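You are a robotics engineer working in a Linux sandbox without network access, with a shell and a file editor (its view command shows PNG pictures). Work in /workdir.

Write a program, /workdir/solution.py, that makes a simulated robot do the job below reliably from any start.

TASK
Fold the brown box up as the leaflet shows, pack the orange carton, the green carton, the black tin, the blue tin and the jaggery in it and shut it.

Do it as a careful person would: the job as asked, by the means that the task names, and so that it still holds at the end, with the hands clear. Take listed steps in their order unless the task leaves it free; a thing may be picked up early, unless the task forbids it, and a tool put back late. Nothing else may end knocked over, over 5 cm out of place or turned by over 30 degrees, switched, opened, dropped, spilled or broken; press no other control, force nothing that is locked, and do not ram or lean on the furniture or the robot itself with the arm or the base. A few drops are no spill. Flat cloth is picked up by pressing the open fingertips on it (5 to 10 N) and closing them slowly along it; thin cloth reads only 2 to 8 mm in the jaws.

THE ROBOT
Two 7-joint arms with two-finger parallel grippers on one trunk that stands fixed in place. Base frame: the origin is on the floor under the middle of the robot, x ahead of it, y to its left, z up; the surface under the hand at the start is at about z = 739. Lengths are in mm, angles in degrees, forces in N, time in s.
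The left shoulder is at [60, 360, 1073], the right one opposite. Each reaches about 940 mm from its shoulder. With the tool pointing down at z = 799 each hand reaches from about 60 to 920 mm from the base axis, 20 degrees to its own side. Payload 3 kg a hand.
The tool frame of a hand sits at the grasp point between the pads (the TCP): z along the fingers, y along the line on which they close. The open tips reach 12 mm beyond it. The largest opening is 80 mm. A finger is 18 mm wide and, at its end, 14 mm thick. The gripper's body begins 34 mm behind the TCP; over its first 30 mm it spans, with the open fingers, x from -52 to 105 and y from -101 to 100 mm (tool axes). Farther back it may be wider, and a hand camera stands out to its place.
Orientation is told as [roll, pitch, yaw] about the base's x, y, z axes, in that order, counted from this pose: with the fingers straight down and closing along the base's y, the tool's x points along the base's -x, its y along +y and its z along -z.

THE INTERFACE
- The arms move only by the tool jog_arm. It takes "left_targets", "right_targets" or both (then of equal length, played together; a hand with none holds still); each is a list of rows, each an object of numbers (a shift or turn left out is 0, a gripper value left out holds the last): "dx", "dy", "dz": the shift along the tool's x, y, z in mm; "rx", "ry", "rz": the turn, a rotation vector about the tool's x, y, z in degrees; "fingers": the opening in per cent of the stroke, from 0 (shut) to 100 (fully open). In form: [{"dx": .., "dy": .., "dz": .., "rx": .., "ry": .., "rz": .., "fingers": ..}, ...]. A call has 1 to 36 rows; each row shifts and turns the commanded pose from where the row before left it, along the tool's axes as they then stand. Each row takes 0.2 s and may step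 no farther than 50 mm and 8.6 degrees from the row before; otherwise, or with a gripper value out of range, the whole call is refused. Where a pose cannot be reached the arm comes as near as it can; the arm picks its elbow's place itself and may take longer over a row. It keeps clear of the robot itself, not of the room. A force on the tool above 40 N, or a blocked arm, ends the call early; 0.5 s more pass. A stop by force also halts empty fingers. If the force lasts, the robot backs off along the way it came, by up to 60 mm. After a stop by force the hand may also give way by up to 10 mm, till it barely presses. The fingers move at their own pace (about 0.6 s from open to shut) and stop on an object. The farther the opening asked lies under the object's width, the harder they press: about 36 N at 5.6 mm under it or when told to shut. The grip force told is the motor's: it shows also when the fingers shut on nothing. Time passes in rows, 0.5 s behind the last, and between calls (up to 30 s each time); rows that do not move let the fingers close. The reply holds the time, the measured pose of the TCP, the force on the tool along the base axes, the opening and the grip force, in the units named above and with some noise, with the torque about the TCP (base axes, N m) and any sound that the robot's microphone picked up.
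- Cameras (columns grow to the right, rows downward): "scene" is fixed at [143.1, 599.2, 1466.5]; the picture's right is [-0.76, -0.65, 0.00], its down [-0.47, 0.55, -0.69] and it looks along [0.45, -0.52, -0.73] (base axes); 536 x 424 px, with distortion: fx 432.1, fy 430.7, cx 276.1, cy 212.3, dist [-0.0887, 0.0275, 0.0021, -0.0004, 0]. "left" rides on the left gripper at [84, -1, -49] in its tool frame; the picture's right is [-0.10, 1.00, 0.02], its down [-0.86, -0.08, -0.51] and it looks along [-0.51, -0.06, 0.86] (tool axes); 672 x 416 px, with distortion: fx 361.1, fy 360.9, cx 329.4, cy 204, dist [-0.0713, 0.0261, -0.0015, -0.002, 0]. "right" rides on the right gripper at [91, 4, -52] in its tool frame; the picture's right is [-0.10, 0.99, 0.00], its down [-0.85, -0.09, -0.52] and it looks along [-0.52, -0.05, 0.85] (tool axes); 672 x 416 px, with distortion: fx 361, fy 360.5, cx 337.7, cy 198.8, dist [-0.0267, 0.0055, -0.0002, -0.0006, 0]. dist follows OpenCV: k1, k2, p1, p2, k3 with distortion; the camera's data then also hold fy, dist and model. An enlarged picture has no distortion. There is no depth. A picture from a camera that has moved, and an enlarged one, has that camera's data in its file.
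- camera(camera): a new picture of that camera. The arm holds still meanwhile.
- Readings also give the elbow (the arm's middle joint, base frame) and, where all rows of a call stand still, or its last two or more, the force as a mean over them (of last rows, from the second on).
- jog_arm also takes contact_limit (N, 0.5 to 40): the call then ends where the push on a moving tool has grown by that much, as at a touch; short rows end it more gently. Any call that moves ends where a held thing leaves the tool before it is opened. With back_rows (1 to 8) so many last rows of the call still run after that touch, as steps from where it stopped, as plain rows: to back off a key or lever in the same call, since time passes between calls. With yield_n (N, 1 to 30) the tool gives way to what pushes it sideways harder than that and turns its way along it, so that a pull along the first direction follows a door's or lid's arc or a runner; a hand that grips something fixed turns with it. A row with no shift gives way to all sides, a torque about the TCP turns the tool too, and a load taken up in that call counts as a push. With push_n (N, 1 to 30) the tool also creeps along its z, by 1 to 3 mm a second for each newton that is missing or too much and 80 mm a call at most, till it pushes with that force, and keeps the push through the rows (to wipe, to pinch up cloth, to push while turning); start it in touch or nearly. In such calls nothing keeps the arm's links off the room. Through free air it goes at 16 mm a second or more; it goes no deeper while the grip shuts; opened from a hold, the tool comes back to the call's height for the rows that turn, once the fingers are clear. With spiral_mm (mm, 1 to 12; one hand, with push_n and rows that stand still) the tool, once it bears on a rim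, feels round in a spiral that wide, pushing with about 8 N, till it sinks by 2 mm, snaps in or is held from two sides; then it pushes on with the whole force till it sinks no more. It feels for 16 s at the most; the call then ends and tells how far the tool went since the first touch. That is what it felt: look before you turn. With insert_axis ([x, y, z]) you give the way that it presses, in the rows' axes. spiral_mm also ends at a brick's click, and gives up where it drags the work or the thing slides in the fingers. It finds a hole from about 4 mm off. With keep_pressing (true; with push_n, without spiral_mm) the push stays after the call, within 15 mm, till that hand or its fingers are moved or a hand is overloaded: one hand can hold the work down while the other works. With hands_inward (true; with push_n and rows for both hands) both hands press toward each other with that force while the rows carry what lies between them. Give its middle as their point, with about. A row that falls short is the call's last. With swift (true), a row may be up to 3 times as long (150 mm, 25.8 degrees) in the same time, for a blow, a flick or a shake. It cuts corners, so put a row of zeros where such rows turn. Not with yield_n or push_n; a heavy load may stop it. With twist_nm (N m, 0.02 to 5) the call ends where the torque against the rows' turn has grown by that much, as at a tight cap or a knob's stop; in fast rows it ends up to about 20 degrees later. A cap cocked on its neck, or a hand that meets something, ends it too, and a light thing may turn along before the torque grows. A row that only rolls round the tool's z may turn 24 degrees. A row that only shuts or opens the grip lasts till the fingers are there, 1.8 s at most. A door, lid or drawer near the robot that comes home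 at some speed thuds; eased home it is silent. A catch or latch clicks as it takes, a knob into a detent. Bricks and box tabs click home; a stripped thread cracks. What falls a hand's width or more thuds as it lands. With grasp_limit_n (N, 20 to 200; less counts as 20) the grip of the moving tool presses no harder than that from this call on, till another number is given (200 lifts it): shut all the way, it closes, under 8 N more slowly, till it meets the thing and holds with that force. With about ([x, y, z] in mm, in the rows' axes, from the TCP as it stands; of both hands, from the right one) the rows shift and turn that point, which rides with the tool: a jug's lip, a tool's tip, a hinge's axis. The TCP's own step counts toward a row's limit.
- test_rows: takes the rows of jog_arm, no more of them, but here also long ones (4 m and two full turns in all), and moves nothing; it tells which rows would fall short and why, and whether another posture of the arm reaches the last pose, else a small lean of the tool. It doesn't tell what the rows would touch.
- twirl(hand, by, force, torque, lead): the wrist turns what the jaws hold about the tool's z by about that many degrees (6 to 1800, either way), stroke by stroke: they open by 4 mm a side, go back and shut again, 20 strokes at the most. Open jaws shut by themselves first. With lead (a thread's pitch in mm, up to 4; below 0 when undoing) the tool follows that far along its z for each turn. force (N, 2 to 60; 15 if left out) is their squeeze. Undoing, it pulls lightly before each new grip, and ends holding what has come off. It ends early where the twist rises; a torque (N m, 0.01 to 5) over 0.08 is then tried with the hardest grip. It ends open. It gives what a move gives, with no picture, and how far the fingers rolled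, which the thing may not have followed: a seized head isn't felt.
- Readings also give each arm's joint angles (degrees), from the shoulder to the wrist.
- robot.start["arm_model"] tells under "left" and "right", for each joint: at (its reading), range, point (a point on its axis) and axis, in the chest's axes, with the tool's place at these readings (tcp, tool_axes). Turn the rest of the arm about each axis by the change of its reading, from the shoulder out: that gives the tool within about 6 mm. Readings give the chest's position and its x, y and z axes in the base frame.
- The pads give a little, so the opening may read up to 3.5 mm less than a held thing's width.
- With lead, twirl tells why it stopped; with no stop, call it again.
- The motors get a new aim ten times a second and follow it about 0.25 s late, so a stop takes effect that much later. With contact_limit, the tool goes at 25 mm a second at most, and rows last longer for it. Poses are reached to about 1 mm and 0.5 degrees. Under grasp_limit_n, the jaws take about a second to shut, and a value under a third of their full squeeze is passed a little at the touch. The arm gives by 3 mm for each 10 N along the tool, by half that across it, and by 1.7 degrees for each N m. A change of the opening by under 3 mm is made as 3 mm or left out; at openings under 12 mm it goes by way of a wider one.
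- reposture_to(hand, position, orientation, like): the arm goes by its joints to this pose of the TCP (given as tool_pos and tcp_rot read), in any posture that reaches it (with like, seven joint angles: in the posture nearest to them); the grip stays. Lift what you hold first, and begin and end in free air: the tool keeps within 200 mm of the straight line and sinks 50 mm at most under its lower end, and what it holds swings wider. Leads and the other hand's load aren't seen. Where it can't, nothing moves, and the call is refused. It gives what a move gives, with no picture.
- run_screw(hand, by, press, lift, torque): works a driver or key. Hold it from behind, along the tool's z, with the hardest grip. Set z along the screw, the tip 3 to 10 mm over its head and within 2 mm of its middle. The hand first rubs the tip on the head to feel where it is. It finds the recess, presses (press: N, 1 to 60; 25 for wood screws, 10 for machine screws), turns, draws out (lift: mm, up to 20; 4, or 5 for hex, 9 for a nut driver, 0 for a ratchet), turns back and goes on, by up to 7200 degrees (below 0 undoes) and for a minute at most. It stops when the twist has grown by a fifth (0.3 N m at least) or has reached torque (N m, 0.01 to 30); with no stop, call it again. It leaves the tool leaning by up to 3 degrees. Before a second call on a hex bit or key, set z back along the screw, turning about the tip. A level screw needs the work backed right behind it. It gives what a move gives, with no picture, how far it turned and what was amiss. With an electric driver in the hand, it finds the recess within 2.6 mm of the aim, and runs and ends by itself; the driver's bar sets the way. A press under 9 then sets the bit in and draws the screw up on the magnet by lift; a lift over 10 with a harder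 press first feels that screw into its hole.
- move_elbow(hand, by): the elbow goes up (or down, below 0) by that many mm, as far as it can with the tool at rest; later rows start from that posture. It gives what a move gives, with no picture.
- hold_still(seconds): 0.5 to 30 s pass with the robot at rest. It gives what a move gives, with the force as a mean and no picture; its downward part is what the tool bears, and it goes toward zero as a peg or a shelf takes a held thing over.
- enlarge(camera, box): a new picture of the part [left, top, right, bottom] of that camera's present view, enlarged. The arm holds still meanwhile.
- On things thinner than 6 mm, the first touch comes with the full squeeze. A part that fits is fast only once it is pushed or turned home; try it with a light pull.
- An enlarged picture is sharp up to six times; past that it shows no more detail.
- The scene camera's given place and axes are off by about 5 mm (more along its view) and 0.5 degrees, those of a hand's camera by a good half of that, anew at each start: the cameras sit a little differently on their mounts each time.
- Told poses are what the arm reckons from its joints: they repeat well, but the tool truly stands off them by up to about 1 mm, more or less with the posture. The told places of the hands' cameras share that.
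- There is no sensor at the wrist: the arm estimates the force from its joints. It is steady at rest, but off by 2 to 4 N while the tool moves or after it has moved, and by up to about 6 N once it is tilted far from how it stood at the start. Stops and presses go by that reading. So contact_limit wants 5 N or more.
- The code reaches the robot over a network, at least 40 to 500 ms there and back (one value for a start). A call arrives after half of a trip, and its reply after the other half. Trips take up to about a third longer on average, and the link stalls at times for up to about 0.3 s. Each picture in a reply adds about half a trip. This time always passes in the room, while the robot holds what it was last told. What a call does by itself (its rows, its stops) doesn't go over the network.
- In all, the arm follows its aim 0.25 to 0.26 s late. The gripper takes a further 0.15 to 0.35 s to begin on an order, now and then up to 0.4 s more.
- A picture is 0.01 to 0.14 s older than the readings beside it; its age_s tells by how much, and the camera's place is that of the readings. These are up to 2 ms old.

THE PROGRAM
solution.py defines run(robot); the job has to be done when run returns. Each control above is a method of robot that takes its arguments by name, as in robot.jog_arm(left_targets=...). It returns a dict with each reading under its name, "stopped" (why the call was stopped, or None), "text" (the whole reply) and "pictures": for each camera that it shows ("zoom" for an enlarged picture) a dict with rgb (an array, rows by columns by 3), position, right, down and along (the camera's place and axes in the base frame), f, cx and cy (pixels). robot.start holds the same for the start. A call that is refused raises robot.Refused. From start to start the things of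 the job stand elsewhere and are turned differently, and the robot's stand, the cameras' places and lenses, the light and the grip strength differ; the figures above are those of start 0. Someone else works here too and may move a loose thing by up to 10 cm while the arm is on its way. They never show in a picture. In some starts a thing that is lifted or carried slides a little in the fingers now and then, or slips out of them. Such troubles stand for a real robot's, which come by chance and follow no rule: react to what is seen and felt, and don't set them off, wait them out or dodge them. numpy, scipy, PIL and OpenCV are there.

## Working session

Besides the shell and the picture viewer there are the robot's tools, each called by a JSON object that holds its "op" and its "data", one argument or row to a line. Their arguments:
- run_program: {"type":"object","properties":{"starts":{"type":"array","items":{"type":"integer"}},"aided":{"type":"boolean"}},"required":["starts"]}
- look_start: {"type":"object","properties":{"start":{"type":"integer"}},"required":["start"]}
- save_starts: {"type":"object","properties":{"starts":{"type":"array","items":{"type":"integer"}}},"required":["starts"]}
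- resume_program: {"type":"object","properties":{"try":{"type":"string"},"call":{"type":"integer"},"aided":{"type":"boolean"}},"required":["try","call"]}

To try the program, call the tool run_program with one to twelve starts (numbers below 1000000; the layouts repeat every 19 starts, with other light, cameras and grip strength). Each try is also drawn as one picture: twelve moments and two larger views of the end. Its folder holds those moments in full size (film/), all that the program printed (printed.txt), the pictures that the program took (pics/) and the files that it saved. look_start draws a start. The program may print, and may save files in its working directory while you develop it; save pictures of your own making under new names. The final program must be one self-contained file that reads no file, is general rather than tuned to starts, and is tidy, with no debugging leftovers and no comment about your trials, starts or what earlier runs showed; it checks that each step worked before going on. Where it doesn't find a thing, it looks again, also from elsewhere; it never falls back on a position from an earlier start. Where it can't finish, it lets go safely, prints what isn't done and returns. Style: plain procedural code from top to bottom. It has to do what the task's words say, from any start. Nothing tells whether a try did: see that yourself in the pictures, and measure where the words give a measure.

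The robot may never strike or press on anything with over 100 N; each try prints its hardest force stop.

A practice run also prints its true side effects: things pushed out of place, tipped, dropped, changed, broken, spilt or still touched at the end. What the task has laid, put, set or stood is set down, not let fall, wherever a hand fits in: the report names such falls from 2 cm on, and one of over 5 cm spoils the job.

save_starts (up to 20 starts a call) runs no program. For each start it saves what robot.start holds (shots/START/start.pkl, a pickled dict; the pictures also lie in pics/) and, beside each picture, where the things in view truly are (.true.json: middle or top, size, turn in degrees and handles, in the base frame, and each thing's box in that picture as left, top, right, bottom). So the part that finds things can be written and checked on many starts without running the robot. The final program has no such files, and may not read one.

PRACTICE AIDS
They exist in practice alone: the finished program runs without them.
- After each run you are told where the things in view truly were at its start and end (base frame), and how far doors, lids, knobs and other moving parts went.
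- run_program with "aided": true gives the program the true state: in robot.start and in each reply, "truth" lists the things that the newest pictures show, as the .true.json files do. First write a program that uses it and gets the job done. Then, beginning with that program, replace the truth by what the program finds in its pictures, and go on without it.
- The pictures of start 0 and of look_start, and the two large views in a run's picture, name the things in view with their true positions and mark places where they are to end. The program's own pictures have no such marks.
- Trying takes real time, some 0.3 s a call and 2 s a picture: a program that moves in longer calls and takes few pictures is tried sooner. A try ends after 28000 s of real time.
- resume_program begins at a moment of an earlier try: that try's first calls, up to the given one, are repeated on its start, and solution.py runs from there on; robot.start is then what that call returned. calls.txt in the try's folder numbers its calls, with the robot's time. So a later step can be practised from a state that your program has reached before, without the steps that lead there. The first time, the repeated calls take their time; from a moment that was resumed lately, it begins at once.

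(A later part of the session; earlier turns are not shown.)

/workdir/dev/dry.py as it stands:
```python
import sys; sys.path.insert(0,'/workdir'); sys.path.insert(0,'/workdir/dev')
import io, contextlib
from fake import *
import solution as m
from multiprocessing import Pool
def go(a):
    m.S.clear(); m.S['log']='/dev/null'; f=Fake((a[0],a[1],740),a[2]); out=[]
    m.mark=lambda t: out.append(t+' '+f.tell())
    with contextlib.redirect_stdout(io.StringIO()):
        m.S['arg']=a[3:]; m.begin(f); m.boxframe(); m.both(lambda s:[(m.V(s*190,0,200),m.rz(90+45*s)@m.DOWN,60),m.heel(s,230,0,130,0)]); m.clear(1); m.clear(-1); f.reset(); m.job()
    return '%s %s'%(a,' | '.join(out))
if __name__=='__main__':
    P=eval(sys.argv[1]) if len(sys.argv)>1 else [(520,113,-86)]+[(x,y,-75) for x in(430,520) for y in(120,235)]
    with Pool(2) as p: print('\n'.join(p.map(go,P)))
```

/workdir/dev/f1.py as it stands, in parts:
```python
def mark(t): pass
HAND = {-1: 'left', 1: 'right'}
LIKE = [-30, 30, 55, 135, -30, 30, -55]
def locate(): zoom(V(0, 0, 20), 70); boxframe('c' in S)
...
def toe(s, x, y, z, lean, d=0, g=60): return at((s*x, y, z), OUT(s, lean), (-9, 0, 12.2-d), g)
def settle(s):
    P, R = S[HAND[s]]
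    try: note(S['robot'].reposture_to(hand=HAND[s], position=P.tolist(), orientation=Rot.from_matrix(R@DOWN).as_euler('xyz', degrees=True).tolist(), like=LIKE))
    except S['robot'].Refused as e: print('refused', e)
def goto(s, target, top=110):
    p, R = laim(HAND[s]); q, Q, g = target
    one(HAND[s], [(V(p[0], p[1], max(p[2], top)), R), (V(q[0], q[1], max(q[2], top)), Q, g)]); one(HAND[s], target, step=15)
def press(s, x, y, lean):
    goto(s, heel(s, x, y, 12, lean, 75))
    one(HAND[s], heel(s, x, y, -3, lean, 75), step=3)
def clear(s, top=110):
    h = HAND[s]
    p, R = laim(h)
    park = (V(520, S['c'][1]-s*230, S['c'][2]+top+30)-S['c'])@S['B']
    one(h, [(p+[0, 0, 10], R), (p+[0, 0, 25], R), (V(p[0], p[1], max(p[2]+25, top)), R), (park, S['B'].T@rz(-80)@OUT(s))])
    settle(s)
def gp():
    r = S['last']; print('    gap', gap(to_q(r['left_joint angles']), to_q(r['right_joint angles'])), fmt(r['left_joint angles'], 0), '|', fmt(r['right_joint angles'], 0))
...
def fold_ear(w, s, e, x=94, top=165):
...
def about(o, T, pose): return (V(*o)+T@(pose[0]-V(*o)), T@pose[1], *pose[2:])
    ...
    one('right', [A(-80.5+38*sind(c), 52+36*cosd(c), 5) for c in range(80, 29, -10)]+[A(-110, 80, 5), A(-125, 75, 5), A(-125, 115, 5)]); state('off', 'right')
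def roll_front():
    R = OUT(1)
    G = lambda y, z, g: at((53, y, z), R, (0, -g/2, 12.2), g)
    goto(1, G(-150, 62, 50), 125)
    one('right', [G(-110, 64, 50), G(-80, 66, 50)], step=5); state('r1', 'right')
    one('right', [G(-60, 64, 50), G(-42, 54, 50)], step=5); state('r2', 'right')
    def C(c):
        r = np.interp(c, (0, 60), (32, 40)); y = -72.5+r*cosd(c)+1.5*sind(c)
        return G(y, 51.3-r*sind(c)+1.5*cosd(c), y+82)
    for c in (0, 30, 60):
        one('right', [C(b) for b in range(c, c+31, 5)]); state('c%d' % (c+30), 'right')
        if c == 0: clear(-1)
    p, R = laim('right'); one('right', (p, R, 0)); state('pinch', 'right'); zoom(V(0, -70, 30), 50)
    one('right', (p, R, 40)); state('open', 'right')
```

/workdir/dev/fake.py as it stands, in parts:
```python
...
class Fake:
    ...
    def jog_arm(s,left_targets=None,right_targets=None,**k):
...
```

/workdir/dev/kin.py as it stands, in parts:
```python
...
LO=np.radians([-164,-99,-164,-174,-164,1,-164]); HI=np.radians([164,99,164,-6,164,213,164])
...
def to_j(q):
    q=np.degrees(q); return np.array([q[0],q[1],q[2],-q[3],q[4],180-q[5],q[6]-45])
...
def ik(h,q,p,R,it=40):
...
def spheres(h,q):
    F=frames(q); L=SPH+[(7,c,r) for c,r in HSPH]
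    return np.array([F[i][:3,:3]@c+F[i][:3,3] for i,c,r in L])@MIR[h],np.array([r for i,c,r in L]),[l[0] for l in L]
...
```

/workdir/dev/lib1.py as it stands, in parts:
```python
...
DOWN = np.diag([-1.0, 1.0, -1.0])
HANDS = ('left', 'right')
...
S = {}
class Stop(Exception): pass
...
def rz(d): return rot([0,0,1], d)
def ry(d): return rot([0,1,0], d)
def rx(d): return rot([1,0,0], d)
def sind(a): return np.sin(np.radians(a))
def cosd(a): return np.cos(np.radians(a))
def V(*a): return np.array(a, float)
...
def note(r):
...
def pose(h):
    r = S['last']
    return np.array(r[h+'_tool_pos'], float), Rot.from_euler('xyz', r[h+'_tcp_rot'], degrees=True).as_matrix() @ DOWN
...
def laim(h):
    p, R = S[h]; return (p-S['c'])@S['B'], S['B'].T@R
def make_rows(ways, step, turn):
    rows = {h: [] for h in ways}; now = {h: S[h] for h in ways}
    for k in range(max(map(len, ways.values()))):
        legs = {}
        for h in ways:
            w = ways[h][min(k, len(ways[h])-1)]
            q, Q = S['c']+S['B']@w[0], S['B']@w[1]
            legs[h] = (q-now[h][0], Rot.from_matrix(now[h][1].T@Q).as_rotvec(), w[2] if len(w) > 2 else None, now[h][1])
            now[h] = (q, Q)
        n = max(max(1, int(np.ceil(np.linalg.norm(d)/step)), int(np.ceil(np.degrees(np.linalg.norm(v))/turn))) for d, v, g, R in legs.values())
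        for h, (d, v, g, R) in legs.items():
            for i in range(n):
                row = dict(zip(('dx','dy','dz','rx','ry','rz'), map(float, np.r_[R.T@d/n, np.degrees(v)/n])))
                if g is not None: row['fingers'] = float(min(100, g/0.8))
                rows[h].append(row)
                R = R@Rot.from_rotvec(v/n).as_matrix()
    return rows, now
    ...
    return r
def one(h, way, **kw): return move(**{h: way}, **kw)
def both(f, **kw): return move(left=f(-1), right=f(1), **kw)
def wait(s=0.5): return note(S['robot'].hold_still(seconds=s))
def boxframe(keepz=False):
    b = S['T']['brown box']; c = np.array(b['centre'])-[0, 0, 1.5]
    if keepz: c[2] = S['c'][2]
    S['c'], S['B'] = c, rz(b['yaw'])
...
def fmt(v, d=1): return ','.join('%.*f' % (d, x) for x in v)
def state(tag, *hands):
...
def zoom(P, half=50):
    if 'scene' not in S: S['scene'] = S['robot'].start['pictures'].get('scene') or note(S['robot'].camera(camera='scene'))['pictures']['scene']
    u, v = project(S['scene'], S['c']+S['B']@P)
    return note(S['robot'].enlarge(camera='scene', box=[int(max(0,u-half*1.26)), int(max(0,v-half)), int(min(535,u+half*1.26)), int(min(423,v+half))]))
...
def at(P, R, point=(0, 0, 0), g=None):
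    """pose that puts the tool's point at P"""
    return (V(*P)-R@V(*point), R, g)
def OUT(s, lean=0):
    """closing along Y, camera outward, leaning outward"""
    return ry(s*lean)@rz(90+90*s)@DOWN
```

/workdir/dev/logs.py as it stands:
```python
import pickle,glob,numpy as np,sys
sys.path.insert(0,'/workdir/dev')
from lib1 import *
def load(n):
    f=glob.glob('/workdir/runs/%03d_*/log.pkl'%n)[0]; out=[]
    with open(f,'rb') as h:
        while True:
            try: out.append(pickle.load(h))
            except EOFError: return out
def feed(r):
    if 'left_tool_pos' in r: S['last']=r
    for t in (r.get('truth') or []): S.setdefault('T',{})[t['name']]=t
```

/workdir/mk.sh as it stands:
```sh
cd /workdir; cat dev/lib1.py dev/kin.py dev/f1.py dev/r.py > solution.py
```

View /tmp/m.png

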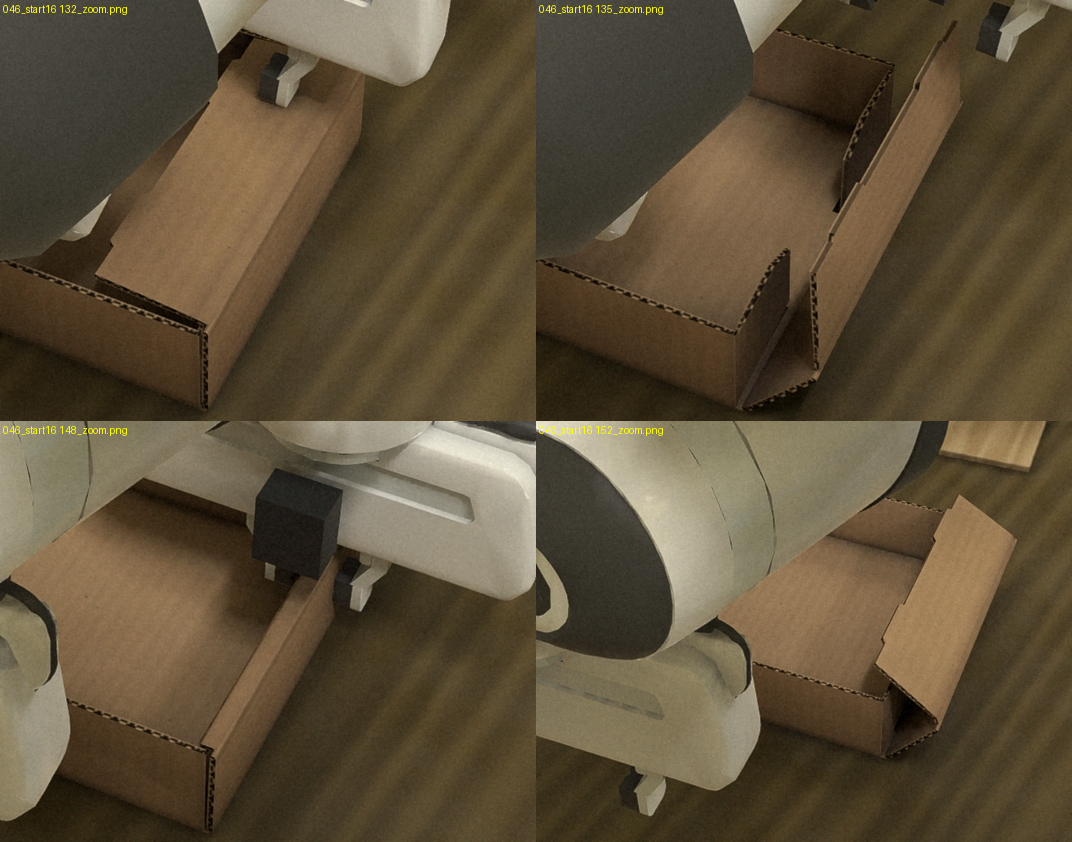

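```bash
cd /workdir; python - <<'E'
s=open('dev/lib1.py').read()
a=s.index("def make_rows"); b=s.index("def one(")
s=s[:a]+'''def split(ways, step, turn):
    """the ways cut into equal numbers of short steps, as base-frame poses"""
    steps = {h: [] for h in ways}; now = {h: S[h] for h in ways}
    for k in range(max(map(len, ways.values()))):
        legs = {}
        for h in ways:
            q, Q, *g = ways[h][min(k, len(ways[h])-1)]
            legs[h] = (*now[h], q-now[h][0], Rot.from_matrix(now[h][1].T@Q).as_rotvec(), g[0] if g else None)
            now[h] = (q, Q)
        n = max(int(np.ceil(max(1, np.linalg.norm(d)/step, np.degrees(np.linalg.norm(v))/turn))) for p, R, d, v, g in legs.values())
        for h, (p, R, d, v, g) in legs.items():
            steps[h] += [(p+d*i/n, R@Rot.from_rotvec(v*i/n).as_matrix(), g) for i in range(1, n+1)]
    return steps
def as_rows(start, steps):
    rows = []
    for (p, R, *_), (q, Q, g) in zip([start]+steps, steps):
        rows.append(dict(zip(('dx', 'dy', 'dz', 'rx', 'ry', 'rz'), map(float, np.r_[R.T@(q-p), Rot.from_matrix(R.T@Q).as_rotvec(degrees=True)]))))
        if g is not None: rows[-1]['fingers'] = float(np.clip(g/0.8, 0, 100))
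    return rows
def move(left=None, right=None, step=45, turn=8, **kw):
    """ways in the work frame S['c'], S['B']"""
    ways = {h: [(S['c']+S['B']@p, S['B']@R, *g) for p, R, *g in (w if isinstance(w, list) else [w])] for h, w in (('left', left), ('right', right)) if w is not None}
    while all(ways.values()):
        ways = split(ways, step+1e-6, turn+1e-6); done = 36
        r = note(S['robot'].jog_arm(**{h+'_targets': as_rows(S[h], ways[h][:36]) for h in ways}, **kw))
        for h in ways: S[h] = pose(h) if r['stopped'] else ways[h][:36][-1][:2]
        if r['stopped']:
            if 'passed its limit' in r['stopped']: print('   FORCE', r['stopped'][:90]); raise Stop()
            if 'left the tool' not in r['stopped']: break
            done = int(r['stopped'].split('row ')[1].split()[0])-1; print('   (left tool)')
        ways = {h: w[done:] for h, w in ways.items()}
    return r
'''+s[b:]
open('dev/lib1.py','w').write(s)
s=open('dev/f1.py').read()
a=s.index("def roll_front")
s=s[:a]+'''def RG(y, z, g): return at((51, y, z), OUT(1), (0, -g/2, 12.2), g)
def RC(c):
    r = np.interp(c, (0, 66), (32, 46)); y = -72.5+r*cosd(c)+1.5*sind(c)
    return RG(y, 51.3-r*sind(c)+1.5*cosd(c), y+81.5)
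def roll_front():
    goto(1, RG(-150, 62, 50), 125)
    one('right', [RG(-110, 64, 50), RG(-80, 66, 50), RG(-60, 64, 50), RG(-42, 54, 50)]+[RC(c) for c in range(0, 31, 5)], step=5); state('r2', 'right')
    clear(-1)
def click():
    one('right', [RC(c) for c in range(30, 67, 4)]); state('c66', 'right')
    one('right', [RG(g-80.5, 9.5, g) for g in range(25, 9, -3)]); state('close', 'right')
    p, R = laim('right'); one('right', (p, R, 0)); state('pinch', 'right')
    one('right', (p, R, 40)); state('open', 'right')
'''
open('dev/f1.py','w').write(s)
E
cat > dev/r.py <<'E'
def job():
    boxframe(); locate(); click()
    clear(1); locate(); state('end')
E
sh mk.sh; sed -n '107,113p' runs/046_start16/calls.txt
```

```text
107 247.8 s jog_arm
108 250.3 s jog_arm
109 252.4 s jog_arm
110 254.8 s jog_arm
111 255.6 s reposture_to
112 258.2 s jog_arm
113 260.2 s jog_arm
```

{"op": "resume_program", "data": {
  "try": "046_start16",
  "call": 111,
  "aided": true
}}

```text
start 16: the program ran to its end; ended at 267 s after 9 calls; force stops 0; side effects: none; picture: runs/047_start16/film.png
truly, at the start (base frame, mm): brown box middle [518.0, 111.0, 740.0], turned -86.0 degrees; orange carton middle [744.0, -231.0, 756.0], turned 180.0 degrees; brown box inside top [520.0, 111.0, 742.0], turned -86.0 degrees; green carton middle [721.0, -153.0, 756.0], turned 133.0 degrees; black tin middle [598.0, -153.0, 756.0], turned 74.0 degrees; blue tin middle [646.0, -273.0, 756.0], turned 70.0 degrees; jaggery middle [525.0, -240.0, 757.0], turned -138.0 degrees; yellow towel middle [407.0, -579.0, 759.0], its own corners [[430.0, -688.0, 739.0], [479.0, -633.0, 753.0], [352.0, -453.0, 739.0], [437.0, -653.0, 782.0]], 18% lying open; remedy board middle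 [633.0, -220.0, 742.0], turned -79.0 degrees; brown box front wall middle [414.0, 103.0, 740.0], turned to -0.0 degrees (shut 90.0, open 0.0); brown box back wall middle [622.0, 118.0, 740.0], turned to -0.0 degrees (shut 90.0, open 0.0); brown box right side middle [527.0, -5.0, 740.0], turned to 0.0 degrees (shut 90.0, open 0.0); brown box left side middle [510.0, 227.0, 740.0], turned to 0.0 degrees (shut 90.0, open 0.0); brown box wall top middle [386.0, 101.0, 740.0], turned to -0.0 degrees (shut 90.0, open 0.0); brown box right front ear middle [422.0, -13.0, 740.0], turned to -0.0 degrees (shut 90.0, open 0.0); brown box left front ear middle [405.0, 220.0, 740.0], turned to -0.0 degrees (shut 90.0, open 0.0)
truly, at the end (base frame, mm): brown box middle [522.0, 109.0, 740.0], turned -85.0 degrees; brown box inside top [524.0, 109.0, 742.0], turned -85.0 degrees; black tin middle [598.0, -153.0, 756.0], turned 74.0 degrees; jaggery middle [525.0, -240.0, 757.0], turned -138.0 degrees; brown box right side middle [530.0, 18.0, 765.0], turned to 90.0 degrees (shut 90.0, open 0.0); brown box left side middle [515.0, 200.0, 765.0], turned to 90.3 degrees (shut 90.0, open 0.0); brown box left back ear middle [613.0, 223.0, 765.0], turned to -32.0 degrees (shut 90.0, open 0.0); remedy board middle [633.0, -220.0, 742.0], turned -79.0 degrees; brown box right back ear middle [631.0, 13.0, 765.0], turned to -28.1 degrees (shut 90.0, open 0.0); brown box right front ear middle [452.0, 40.0, 765.0], turned to 89.6 degrees (shut 90.0, open 0.0); brown box left front ear middle [442.0, 164.0, 765.0], turned to 89.6 degrees (shut 90.0, open 0.0); brown box wall top middle [447.0, 102.0, 791.0], turned to 69.8 degrees (shut 90.0, open 0.0); brown box inner wall middle [451.0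, 103.0, 768.0], turned to 108.5 degrees (shut 90.0, open 0.0); brown box front wall middle [444.0, 102.0, 765.0], turned to 89.8 degrees (shut 90.0, open 0.0); brown box left lid wing middle [719.0, 232.0, 740.0], turned to 0.0 degrees (shut 90.0, open 0.0); brown box back wall middle [626.0, 118.0, 740.0], turned to -0.0 degrees (shut 90.0, open 0.0)
truly, parts that move: brown box front wall turns from 90 (shut) to 0 (open) degrees: -0 at the start, -0 to 90.6 on the way, 89.8 at the end; brown box back wall turns from 90 (shut) to 0 (open) degrees: -0 at the start, -2.1 to 0.2 on the way, -0 at the end; brown box right side turns from 90 (shut) to 0 (open) degrees: 0 at the start, 0 to 91.9 on the way, 90 at the end; brown box left side turns from 90 (shut) to 0 (open) degrees: 0 at the start, 0 to 91.9 on the way, 90.3 at the end; brown box wall top turns from 90 (shut) to 0 (open) degrees: -0 at the start, -0 to 97.9 on the way, 69.8 at the end; brown box right front ear turns from 90 (shut) to 0 (open) degrees: -0 at the start, -28.1 to 152.4 on the way, 89.6 at the end; brown box left front ear turns from 90 (shut) to 0 (open) degrees: -0 at the start, -32.1 to 155.7 on the way, 89.6 at the end; brown box left back ear turns from 90 (shut) to 0 (open) degrees: -32.1 at the start, -32.1 to -32 on the way, -32 at the end
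3 c66: r(50.3,-67.1,22.2)F(-1,-1,3)g28.5 box(0,0,1)y-85t0 RFE=90 IW=57 WT=98 FW=90 RS=90 LFE=91 LS=90 RBE=-28 LBE=-32
4 close: r(50.8,-75.0,21.8)F(2,2,10)g12.9 box(1,-1,1)y-85t0 IW=105 WT=70 LFE=90
5 pinch: r(51.3,-76.2,21.5)F(0,-0,6)g9.1 box(1,-0,1)y-85t0 IW=109 WT=71
6 open: r(51.5,-76.3,21.5)F(-0,-0,-1)g40.3 box(1,-1,1)y-85t0 IW=108 WT=70
9 end: box(0,0,1)y-85t0
```

```bash
cd /workdir; python - <<'E'
import sys; sys.path.insert(0,'dev')
from logs import *
L=load(47)
for i in (4,5,6):
    print([k for k in L[i] if not k.startswith(('left','right'))], [l for l in L[i]['text'].split('\n') if not l.startswith(('left','right','chest','clock'))])
E
cat > dev/r.py <<'E'
def job():
    boxframe(); locate()
    for z in (8, 6, 4, 2, 0):
        one('right', at((51, -75.7, z), OUT(1), (0, 0, 12.2), 16), step=2); state('down', 'right')
    one('right', at((51, -75.7, 15), OUT(1), (0, 0, 12.2), 16), step=5); state('up', 'right')
    clear(1); locate(); state('end'); zoom(V(-50, -70, 20), 30)
E
sh mk.sh; tail -7 runs/047_start16/calls.txt
```

```text
['stopped', 'text', 'clock', 'chest position', 'chest axes', 'truth'] []
['stopped', 'text', 'clock', 'chest position', 'chest axes', 'truth'] []
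['stopped', 'text', 'clock', 'chest position', 'chest axes', 'truth'] []
114 258.4 s jog_arm
115 260.2 s jog_arm
116 261.7 s jog_arm
117 263.3 s jog_arm
118 265.7 s jog_arm
119 266.5 s reposture_to
120 266.6 s enlarge
```

{"op": "resume_program", "data": {
  "try": "047_start16",
  "call": 117,
  "aided": true
}}

```text
start 16: the program ran to its end; ended at 273 s after 12 calls; force stops 0; side effects: none; picture: runs/048_start16/film.png
truly, at the start (base frame, mm): brown box middle [518.0, 111.0, 740.0], turned -86.0 degrees; orange carton middle [744.0, -231.0, 756.0], turned 180.0 degrees; brown box inside top [520.0, 111.0, 742.0], turned -86.0 degrees; green carton middle [721.0, -153.0, 756.0], turned 133.0 degrees; black tin middle [598.0, -153.0, 756.0], turned 74.0 degrees; blue tin middle [646.0, -273.0, 756.0], turned 70.0 degrees; jaggery middle [525.0, -240.0, 757.0], turned -138.0 degrees; yellow towel middle [407.0, -579.0, 759.0], its own corners [[430.0, -688.0, 739.0], [479.0, -633.0, 753.0], [352.0, -453.0, 739.0], [437.0, -653.0, 782.0]], 18% lying open; remedy board middle [633.0, -220.0, 742.0], turned -79.0 degrees; brown box front wall middle [414.0, 103.0, 740.0], turned to -0.0 degrees (shut 90.0, open 0.0); brown box back wall middle [622.0, 118.0, 740.0], turned to -0.0 degrees (shut 90.0, open 0.0); brown box right side middle [527.0, -5.0, 740.0], turned to 0.0 degrees (shut 90.0, open 0.0); brown box left side middle [510.0, 227.0, 740.0], turned to 0.0 degrees (shut 90.0, open 0.0); brown box wall top middle [386.0, 101.0, 740.0], turned to -0.0 degrees (shut 90.0, open 0.0); brown box right front ear middle [422.0, -13.0, 740.0], turned to -0.0 degrees (shut 90.0, open 0.0); brown box left front ear middle [405.0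, 220.0, 740.0], turned to -0.0 degrees (shut 90.0, open 0.0)
truly, at the end (base frame, mm): brown box middle [522.0, 109.0, 740.0], turned -85.0 degrees; brown box inside top [524.0, 109.0, 742.0], turned -85.0 degrees; black tin middle [598.0, -153.0, 756.0], turned 74.0 degrees; jaggery middle [525.0, -240.0, 757.0], turned -138.0 degrees; brown box right side middle [530.0, 18.0, 765.0], turned to 90.0 degrees (shut 90.0, open 0.0); brown box left side middle [515.0, 200.0, 765.0], turned to 90.3 degrees (shut 90.0, open 0.0); brown box left back ear middle [613.0, 223.0, 765.0], turned to -32.0 degrees (shut 90.0, open 0.0); remedy board middle [633.0, -220.0, 742.0], turned -79.0 degrees; brown box right back ear middle [631.0, 13.0, 765.0], turned to -28.1 degrees (shut 90.0, open 0.0); brown box left front ear middle [441.0, 164.0, 765.0], turned to 89.6 degrees (shut 90.0, open 0.0); brown box wall top middle [447.0, 103.0, 791.0], turned to 70.0 degrees (shut 90.0, open 0.0); brown box inner wall middle [451.0, 103.0, 768.0], turned to 108.0 degrees (shut 90.0, open 0.0); brown box front wall middle [443.0, 102.0, 765.0], turned to 89.7 degrees (shut 90.0, open 0.0); brown box left lid wing middle [719.0, 232.0, 740.0], turned to 0.0 degrees (shut 90.0, open 0.0); brown box back wall middle [626.0, 118.0, 740.0], turned to -0.0 degrees (shut 90.0, open 0.0); brown box right lid wing middle [737.0, 20.0, 741.0], turned to 1.3 degrees (shut 90.0, open 0.0)
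truly, parts that move: brown box front wall turns from 90 (shut) to 0 (open) degrees: -0 at the start, -0 to 90.3 on the way, 89.7 at the end; brown box back wall turns from 90 (shut) to 0 (open) degrees: -0 at the start, -0.1 to -0 on the way, -0 at the end; brown box right side turns from 90 (shut) to 0 (open) degrees: 0 at the start, 0 to 90.1 on the way, 90 at the end; brown box left side turns from 90 (shut) to 0 (open) degrees: 0 at the start, 0 to 90.3 on the way, 90.3 at the end; brown box wall top turns from 90 (shut) to 0 (open) degrees: -0 at the start, -0 to 97.9 on the way, 70 at the end; brown box right front ear turns from 90 (shut) to 0 (open) degrees: -0 at the start, -0 to 89.8 on the way, 89.6 at the end; brown box left front ear turns from 90 (shut) to 0 (open) degrees: -0 at the start, -0 to 89.6 on the way, 89.6 at the end; brown box inner wall turns from 90 (shut) to 0 (open) degrees: 18.7 at the start, 18.7 to 109.1 on the way, 108 at the end
3 down: r(50.3,-75.3,21.0)F(1,1,3)g16.3 box(0,0,1)y-85t0 RFE=90 FW=90 IW=108 WT=70 RS=90 LS=90 RBE=-28 LBE=-32 RW=1 LFE=90
4 down: r(49.9,-75.0,20.9)F(2,-0,8)g16.3
5 down: r(49.8,-74.9,20.9)F(3,-2,13)g16.3
6 down: r(49.8,-74.7,20.9)F(6,-4,18)g16.3
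7 down: r(49.8,-74.6,20.8)F(7,-5,23)g16.3
8 up: r(50.9,-76.3,24.8)F(-0,-1,-1)g16.3
11 end:
```

```bash
cd /workdir; cp $(ls runs/048_start16/pics/*zoom.png | tail -1) /tmp/m.png; cat > dev/r.py <<'E'
def job():
    boxframe(); locate()
    P = lambda z, g: at((51, -75.7, z), OUT(1), (0, 0, 12.2), g)
    for z, g in ((9.5, 16), (9.5, 9.5), (6, 9.5), (2, 9.5), (2, 0), (-1, 0), (2, 16), (15, 16)):
        one('right', [P(z, g)]*3, step=2); state('z%d' % z, 'right'); print(S['last']['right_finger_force'], [l for l in S['last']['text'].split('\n') if not l.startswith(('left','right','chest','clock'))])
    clear(1); locate(); state('end'); zoom(V(-50, -70, 20), 30)
E
sh mk.sh
```

```text
(no output)
```

View /tmp/m.png

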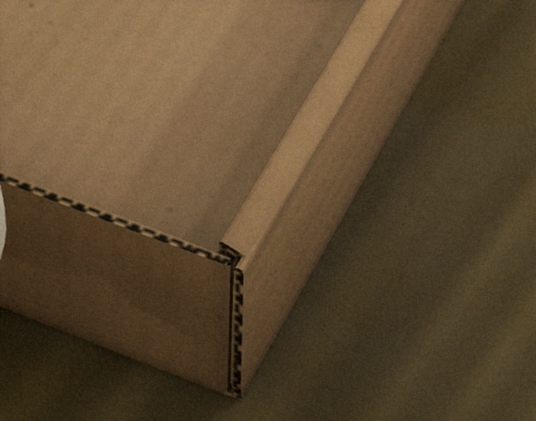

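{"op": "resume_program", "data": {
  "try": "047_start16",
  "call": 117,
  "aided": true
}}

```text
start 16: the program ran to its end; ended at 280 s after 14 calls; force stops 0; side effects: none; picture: runs/049_start16/film.png
truly, at the start (base frame, mm): brown box middle [518.0, 111.0, 740.0], turned -86.0 degrees; orange carton middle [744.0, -231.0, 756.0], turned 180.0 degrees; brown box inside top [520.0, 111.0, 742.0], turned -86.0 degrees; green carton middle [721.0, -153.0, 756.0], turned 133.0 degrees; black tin middle [598.0, -153.0, 756.0], turned 74.0 degrees; blue tin middle [646.0, -273.0, 756.0], turned 70.0 degrees; jaggery middle [525.0, -240.0, 757.0], turned -138.0 degrees; yellow towel middle [407.0, -579.0, 759.0], its own corners [[430.0, -688.0, 739.0], [479.0, -633.0, 753.0], [352.0, -453.0, 739.0], [437.0, -653.0, 782.0]], 18% lying open; remedy board middle [633.0, -220.0, 742.0], turned -79.0 degrees; brown box front wall middle [414.0, 103.0, 740.0], turned to -0.0 degrees (shut 90.0, open 0.0); brown box back wall middle [622.0, 118.0, 740.0], turned to -0.0 degrees (shut 90.0, open 0.0); brown box right side middle [527.0, -5.0, 740.0], turned to 0.0 degrees (shut 90.0, open 0.0); brown box left side middle [510.0, 227.0, 740.0], turned to 0.0 degrees (shut 90.0, open 0.0); brown box wall top middle [386.0, 101.0, 740.0], turned to -0.0 degrees (shut 90.0, open 0.0); brown box right front ear middle [422.0, -13.0, 740.0], turned to -0.0 degrees (shut 90.0, open 0.0); brown box left front ear middle [405.0, 220.0, 740.0], turned to -0.0 degrees (shut 90.0, open 0.0)
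truly, at the end (base frame, mm): brown box middle [523.0, 109.0, 740.0], turned -85.0 degrees; brown box inside top [524.0, 110.0, 742.0], turned -85.0 degrees; black tin middle [598.0, -153.0, 756.0], turned 74.0 degrees; jaggery middle [525.0, -240.0, 757.0], turned -138.0 degrees; brown box right side middle [530.0, 18.0, 765.0], turned to 90.0 degrees (shut 90.0, open 0.0); brown box left side middle [515.0, 200.0, 765.0], turned to 90.3 degrees (shut 90.0, open 0.0); brown box left back ear middle [612.0, 224.0, 765.0], turned to -32.0 degrees (shut 90.0, open 0.0); remedy board middle [633.0, -220.0, 742.0], turned -79.0 degrees; brown box right back ear middle [632.0, 14.0, 765.0], turned to -28.1 degrees (shut 90.0, open 0.0); brown box left front ear middle [442.0, 165.0, 765.0], turned to 89.6 degrees (shut 90.0, open 0.0); brown box wall top middle [447.0, 103.0, 790.0], turned to 89.5 degrees (shut 90.0, open 0.0); brown box inner wall middle [451.0, 103.0, 766.0], turned to 89.7 degrees (shut 90.0, open 0.0); brown box front wall middle [443.0, 103.0, 765.0], turned to 89.4 degrees (shut 90.0, open 0.0); brown box left lid wing middle [719.0, 233.0, 740.0], turned to 0.0 degrees (shut 90.0, open 0.0); brown box back wall middle [626.0, 118.0, 740.0], turned to -0.0 degrees (shut 90.0, open 0.0); brown box right lid wing middle [737.0, 21.0, 741.0], turned to 1.3 degrees (shut 90.0, open 0.0)
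truly, parts that move: brown box front wall turns from 90 (shut) to 0 (open) degrees: -0 at the start, -0 to 89.9 on the way, 89.4 at the end; brown box back wall turns from 90 (shut) to 0 (open) degrees: -0 at the start, -0 to -0 on the way, -0 at the end; brown box right side turns from 90 (shut) to 0 (open) degrees: 0 at the start, 0 to 90 on the way, 90 at the end; brown box left side turns from 90 (shut) to 0 (open) degrees: 0 at the start, 0 to 90.3 on the way, 90.3 at the end; brown box wall top turns from 90 (shut) to 0 (open) degrees: -0 at the start, -0 to 89.5 on the way, 89.5 at the end; brown box right front ear turns from 90 (shut) to 0 (open) degrees: -0 at the start, -0 to 89.8 on the way, 89.6 at the end; brown box left front ear turns from 90 (shut) to 0 (open) degrees: -0 at the start, -0 to 89.8 on the way, 89.6 at the end; brown box inner wall turns from 90 (shut) to 0 (open) degrees: 108.5 at the start, 89.7 to 109.1 on the way, 89.7 at the end
3 z9: r(50.3,-75.9,20.9)F(0,-0,2)g16.3 box(0,0,1)y-85t0 RFE=90 FW=90 IW=108 WT=70 RS=90 LS=90 RBE=-28 LBE=-32 RW=1 LFE=90
0.0 []
4 z9: r(50.1,-76.0,20.9)F(1,0,2)g12.2 IW=109
0.0 []
5 z6: r(49.9,-76.0,20.9)F(1,-2,9)g10.3
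6.4 []
6 z2: r(49.7,-76.0,20.9)F(4,-5,19)g10.6
5.9 []
7 z2: r(49.6,-76.0,20.9)F(5,-6,20)g9.9
28.8 []
8 z-1: r(49.2,-75.7,20.1)F(5,-5,26)g9.1 box(-1,1,1)y-85t0 IW=105 WT=76
28.0 []
   sound: heard: click, click
9 z2: r(49.2,-74.8,18.7)F(2,-1,14)g16.3 IW=90 WT=89
0.1 ['heard: click, click']
10 z15: r(50.3,-76.2,25.6)F(1,-0,-2)g16.3 box(0,1,1)y-85t0 FW=89 WT=90
0.0 []
13 end: box(0,0,1)y-85t0
```

```bash
cd /workdir; cat > /tmp/p.py <<'E'
import sys; sys.path.insert(0,'dev')
from kin import *
from lib1 import *
def wing(s,al,th,r=34,t=150):
    R=np.array([[0,1,0],[0,0,-s],[-s,0,0]],float).T
    W=ry(-s*th); p=V(s*87,t,0)+W@V(s*r,0,0)
    return V(0,79,1.5)+rx(al)@p, rx(al)@W@R
rng=np.random.default_rng(0)
for s,h in((-1,'left'),(1,'right')):
    res=[]
    for k in range(40):
        seed=rng.uniform(LO,HI); worst=99; low=999; J=None
        for c in (V(470,160,740),V(435,110,740),V(435,205,740),V(500,205,740)):
            B=rz(-76)
            p,R=wing(s,50,0); q,e=ik(h,seed,c+B@p,B@R,150)
            if e>1: worst=-99; break
            if J is None: J=to_j(q); seed=q
            for al,th in [(a,0) for a in (60,70,80,90,80,70,60,50)]+[(50,t) for t in range(0,121,10)]:
                p,R=wing(s,al,th); q,e=ik(h,q,c+B@p,B@R)
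                m=np.degrees(np.minimum(q-LO,HI-q)); m[3]=min(m[3],-np.degrees(q[3])-30)
                if m.min()-e<worst: worst=m.min()-e; why=(int(m.argmin())+1,al,th,c[:2])
                a,r,l=spheres(h,q); low=min(low,(a[8:25,2]-r[8:25]).min()-740)
        if worst>-99: res.append((round(worst),round(low),fmt(J,0),why))
    for r in sorted(res,key=lambda r:-r[0])[:6]: print(h,r)
E
OMP_NUM_THREADS=1 python /tmp/p.py
```

```text
left (-29, 70, '-11,41,-7,117,89,95,63', (5, 50, 120, array([435., 110.])))
left (-29, 70, '-163,-49,142,117,105,114,64', (5, 50, 120, array([435., 110.])))
left (-29, 70, '37,68,-59,120,128,134,74', (6, 50, 120, array([435., 110.])))
left (-54, 70, '-57,51,42,118,65,66,68', (5, 50, 90, array([435., 205.])))
left (-54, 70, '-49,47,33,118,71,73,66', (5, 50, 90, array([435., 205.])))
```

```bash
cd /workdir; cat > /tmp/p.py <<'E'
import sys; sys.path.insert(0,'dev')
from kin import *
from lib1 import *
def wing(s,al,th,cam,r=34,t=150):
    R=np.array([[0,cam,0],[0,0,-s*cam],[-s,0,0]],float).T
    W=ry(-s*th); p=V(s*87,t,0)+W@V(s*r,0,0)
    return V(0,79,1.5)+rx(al)@p, rx(al)@W@R
rng=np.random.default_rng(0)
for s,h in((1,'right'),(-1,'left')):
  for cam in (1,-1):
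   for c in (V(435,110,740),V(500,205,740)):
    res=[]
    for k in range(40):
        seed=rng.uniform(LO,HI); seed[:3]*=.5; B=rz(-76)
        p,R=wing(s,50,0,cam); q,e=ik(h,seed,c+B@p,B@R,150)
        if e>1: continue
        J=to_j(q); W=[]
        for part in ([(a,0,34) for a in (60,70,80,90,80,70,60,50)]+[(50,0,-25)],[(50,t,34) for t in range(0,61,10)],[(50,t,34) for t in range(70,121,10)]):
            worst=(99,0)
            for al,th,r in part:
                p,R=wing(s,al,th,cam,r); q,e=ik(h,q,c+B@p,B@R)
                m=np.degrees(np.minimum(q-LO,HI-q)); m[3]=min(m[3],-np.degrees(q[3])-30)
                worst=min(worst,(round(m.min()-e),int(m.argmin())+1))
            W.append(worst)
        res.append((W,fmt(J,0)))
    for r in sorted(res,key=lambda r:-min(r[0][:2])[0])[:2]: print(h,cam,c[:2],r)
E
OMP_NUM_THREADS=1 python /tmp/p.py
```

```text
right 1 [435. 110.] ([(36, 2), (25, 5), (-149, 6)], '45,63,-37,90,119,108,81')
right 1 [435. 110.] ([(40, 7), (24, 5), (-148, 6)], '32,57,-19,89,106,98,78')
right 1 [500. 205.] ([(17, 2), (20, 2), (-284, 2)], '41,79,-35,56,128,96,96')
right 1 [500. 205.] ([(17, 4), (24, 2), (-111, 6)], '34,75,-19,55,113,90,93')
right -1 [435. 110.] ([(36, 2), (25, 5), (-149, 6)], '45,63,-36,90,119,108,-99')
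right -1 [435. 110.] ([(36, 2), (25, 5), (-149, 6)], '46,63,-37,90,120,109,-98')
right -1 [500. 205.] ([(17, 4), (22, 2), (-112, 6)], '10,77,27,55,71,71,-87')
right -1 [500. 205.] ([(17, 4), (24, 2), (3, 2)], '35,75,-22,55,115,91,-87')
left 1 [435. 110.] ([(25, 4), (11, 5), (-30, 6)], '-133,-66,120,129,131,134,72')
left 1 [435. 110.] ([(25, 4), (11, 5), (-30, 6)], '-133,-66,120,129,130,134,72')
left 1 [500. 205.] ([(45, 4), (26, 5), (0, 5)], '9,52,-34,108,102,114,68')
left 1 [500. 205.] ([(45, 4), (25, 5), (-1, 5)], '-11,46,-12,108,89,100,67')
left -1 [435. 110.] ([(24, 1), (11, 5), (-29, 5)], '-140,-58,126,128,121,126,-113')
left -1 [435. 110.] ([(29, 4), (6, 5), (-29, 5)], '17,41,-31,126,103,107,-120')
left -1 [500. 205.] ([(45, 4), (25, 5), (0, 5)], '-7,46,-17,108,91,103,-113')
left -1 [500. 205.] ([(41, 2), (25, 5), (0, 5)], '18,58,-45,109,110,122,-110')
```

```bash
cd /workdir; python - <<'E'
s=open('dev/f1.py').read()
s=s.replace('''def settle(s):
    P, R = S[HAND[s]]
''','''def settle(s, to=None, like=LIKE):
    if to: S[HAND[s]] = S['c']+S['B']@to[0], S['B']@to[1]
    P, R = S[HAND[s]]
''').replace("like=LIKE))","like=like))").replace("print('refused', e)","print('refused', e); raise Stop()")
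s+='''LEVEL_LIKE = [20, 55, -15, 95, 100, 100, 75]
def LID(pose, a, pitch=0):
    """a pose given on the flat blank, with the lid raised to a and the box tipped forward"""
    return about((0, -80.5, 0), rx(pitch), about((0, 79, 1.5), rx(a-pitch), pose))
def level(s, x, n, g, th=0, front=False, y=227):
    """level hand; the tip edge of the rear (or front) pad at x, n over the lid's middle plane"""
    R = ry(-s*th)@np.array([[0, 1, 0], [0, 0, -s], [-s, 0, 0]], float).T
    return at((s*x, y, 1.5+n), R, (0, s*g/2*(-1 if front else 1), 12.2), g)
def raise_back():
    G = lambda p, g=0: about((0, -80.5, 0), rx(p), at((91.5, -10, 20), rz(90)@DOWN, (0, 0, 12.2), g))
    goto(1, G(0, 40)); one('right', G(0)); one('right', [G(p) for p in range(5, 36, 5)]); state('tipped', 'right')
    p, R = laim('left'); one('left', (V(-230, 60, 220), R, 60))
    settle(-1, LID(level(-1, 200, -30, 60), 35, 35), LEVEL_LIKE); gp()
    one('left', [LID(level(-1, 92, -30, 60), 35, 35), LID(level(-1, 92, -1.5, 30), 35, 35)], step=15); zoom(V(0, 100, 100), 90)
    T = [(np.interp(k, (0, 7, 14), (35, 56, 95)), max(0, 35-5*k)) for k in range(15)]
    move([LID(level(-1, 92, -1.5, 30), a, p) for a, p in T], [G(p) for a, p in T]); wait(8); state('up', 'left')
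    one('left', [LID(level(-1, 92, -1.5, 30), a) for a in range(90, 49, -5)]); state('down')
    one('left', LID(level(-1, 114, -20, 45), 50), step=10); state('free')
    one('right', G(0, 40)); one('right', [(V(91.5, -10, 120), rz(90)@DOWN), (V(230, 60, 220), rz(90)@DOWN, 45)])
    settle(1, about((0, 0, 0), np.eye(3), LID(level(1, 220, 40, 45), 50)), LEVEL_LIKE); gp()
    one('right', [LID(level(1, 150, -20, 45), 50), LID(level(1, 114, -20, 45), 50)], step=15)
def wings():
    a = 50
    def W(s, b, r, g, th, front=False): return LID(level(s, 87+r*cosd(b)+1.5*sind(b), r*sind(b)-1.5*cosd(b), g, th, front), a)
    shut = lambda pose: (*pose[:2], 0)
    both(lambda s: shut(W(s, 0, 27, 3, 0))); both(lambda s: shut(W(s, 0, 27, 3, 0))); state('grip', *HANDS); zoom(V(0, 150, 100), 90)
    both(lambda s: [shut(W(s, b, 27, 3, b)) for b in range(5, 66, 5)]); state('w65', *HANDS); gp(); zoom(V(0, 150, 100), 90)
    both(lambda s: [W(s, 65, 27, 20, 60)]*4+[W(s, b, 27, 20, 125-b) for b in range(70, 111, 5)]); wait(4); state('w110', *HANDS)
    both(lambda s: [W(s, b, 27, 20, 15) for b in range(100, 59, -10)]+[LID(level(s, 100, 52, 20, 15), a), LID(level(s, 135, 52, 20), a), LID(level(s, 135, 24, 55, 0, True), a)], step=15); state('off')
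    def P(s, b):
        r = np.interp(b, (90, 130), (26, 30)); h = r*sind(b)-1.5*cosd(b)
        return W(s, b, r, h+np.interp(b, (95, 115), (30, 2)), 0, True)
    for b0, b1 in ((60, 95), (95, 120), (120, 165)): both(lambda s: [P(s, b) for b in range(b0, b1+1, 5)], step=10); state('p%d' % b1, *HANDS)
    both(lambda s: shut(P(s, 175))); wait(8); state('pinch', *HANDS); zoom(V(0, 150, 100), 90)
    one('right', [P(1, b) for b in range(165, 74, -10)]+[LID(level(1, 150, 24, 55, 0, True), a), LID(level(1, 220, 40, 45), a)], step=20); state('off')
'''
open('dev/f1.py','w').write(s)
E
cat > dev/r.py <<'E'
def job():
    boxframe(); locate()
    press(-1, 108, 200, 15); fold_ear(1, 1, 1, 91.5, 160); clear(1); clear(-1); locate(); mark('B1')
    P = lambda z, g: at((51, -75.7, z), OUT(1), (0, 0, 12.2), g)
    goto(1, P(12, 40)); one('right', P(12, 0)); fold_ear(-1, -1, 1, 91.5, 160); clear(-1); one('right', P(12, 40)); clear(1); locate(); mark('B-1')
    raise_back(); mark('back'); wings(); mark('wings')
E
sh mk.sh; OMP_NUM_THREADS=1 python dev/dry.py "[(523,109,-85)]+[(x,y,w) for w in (-76,) for x,y in((435,110),(435,205),(500,205))]"; tail -3 runs/049_start16/calls.txt
```

```text
(523, 109, -85) B1 gap  72(5,6) lim 29l4 | B-1 gap  15(5,6) lim 29l4 | back gap  95(8,8) lim  0r7 SHORT r 11 | wings gap  64(8,8) lim 18r5
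(435, 110, -76) B1 gap  85(8,8) lim 29l4 | B-1 gap  17(5,6) lim 21l4 | back gap  95(8,8) lim  0r7 SHORT r 15 | wings gap  66(8,8) lim  0l5 SHORT l 6
(435, 205, -76) B1 gap  61(5,6) lim 30l4 | B-1 gap  -8(5,6) lim 22l4 | back gap  95(8,8) lim  0r7 SHORT r 7 | wings gap  64(8,8) lim 14l5
(500, 205, -76) B1 gap  64(5,6) lim 25r2 | B-1 gap   4(5,6) lim 30l4 | back gap  95(8,8) lim  2r7 | wings gap  64(8,8) lim 18l5
129 279.5 s reposture_to
130 279.5 s enlarge
131 279.7 s enlarge
```

```bash
cd /workdir; python - <<'E'
s=open('dev/f1.py').read()
s=s.replace('''def raise_back():
    G = lambda p, g=0: about((0, -80.5, 0), rx(p), at((91.5, -10, 20), rz(90)@DOWN, (0, 0, 12.2), g))
    goto(1, G(0, 40)); one('right', G(0)); one(''','''def G(p, g=0): return about((0, -80.5, 0), rx(p), at((91.5, -45, 16), rx(5)@rz(-90)@DOWN, (0, 0, 12.2), g))
def take_side():
    p, Q = laim('right'); one('right', (p, rz(-135)@DOWN)); goto(1, G(0, 40)); one('right', G(0))
def raise_back():
    one(''').replace("[(V(91.5, -10, 120), rz(90)@DOWN), (V(230, 60, 220), rz(90)@DOWN, 45)]","[(V(91.5, -50, 110), rz(-90)@DOWN), (V(250, 30, 220), OUT(1), 45)]")
open('dev/f1.py','w').write(s)
E
cat > dev/r.py <<'E'
def job():
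    boxframe(); locate()
    press(-1, 108, 200, 15); fold_ear(1, 1, 1, 91.5, 160); clear(1); clear(-1); locate(); mark('B1')
    take_side(); fold_ear(-1, -1, 1, 91.5, 160); clear(-1); mark('B-1')
    raise_back(); mark('back'); wings(); mark('wings')
E
sh mk.sh; OMP_NUM_THREADS=1 python dev/dry.py "[(523,109,-85)]+[(x,y,w) for w in (-76,) for x,y in((435,110),(435,205),(500,205))]"
```

```text
(523, 109, -85) B1 gap  72(5,6) lim 29l4 | B-1 gap  17(8,8) lim 29l4 | back gap 121(8,8) lim 28l7 | wings gap  64(8,8) lim 18r5
(435, 110, -76) B1 gap  85(8,8) lim 29l4 | B-1 gap  17(8,8) lim 21l4 | back gap 121(8,8) lim 17l4 | wings gap  66(8,8) lim  0l5 SHORT l 6
(435, 205, -76) B1 gap  61(5,6) lim 30l4 | B-1 gap  17(8,8) lim 22l4 | back gap 121(8,8) lim 19l4 | wings gap  64(8,8) lim 14l5
(500, 205, -76) B1 gap  64(5,6) lim 25r2 | B-1 gap  17(8,8) lim 30l4 | back gap 121(8,8) lim 26r2 | wings gap  64(8,8) lim 18l5
```

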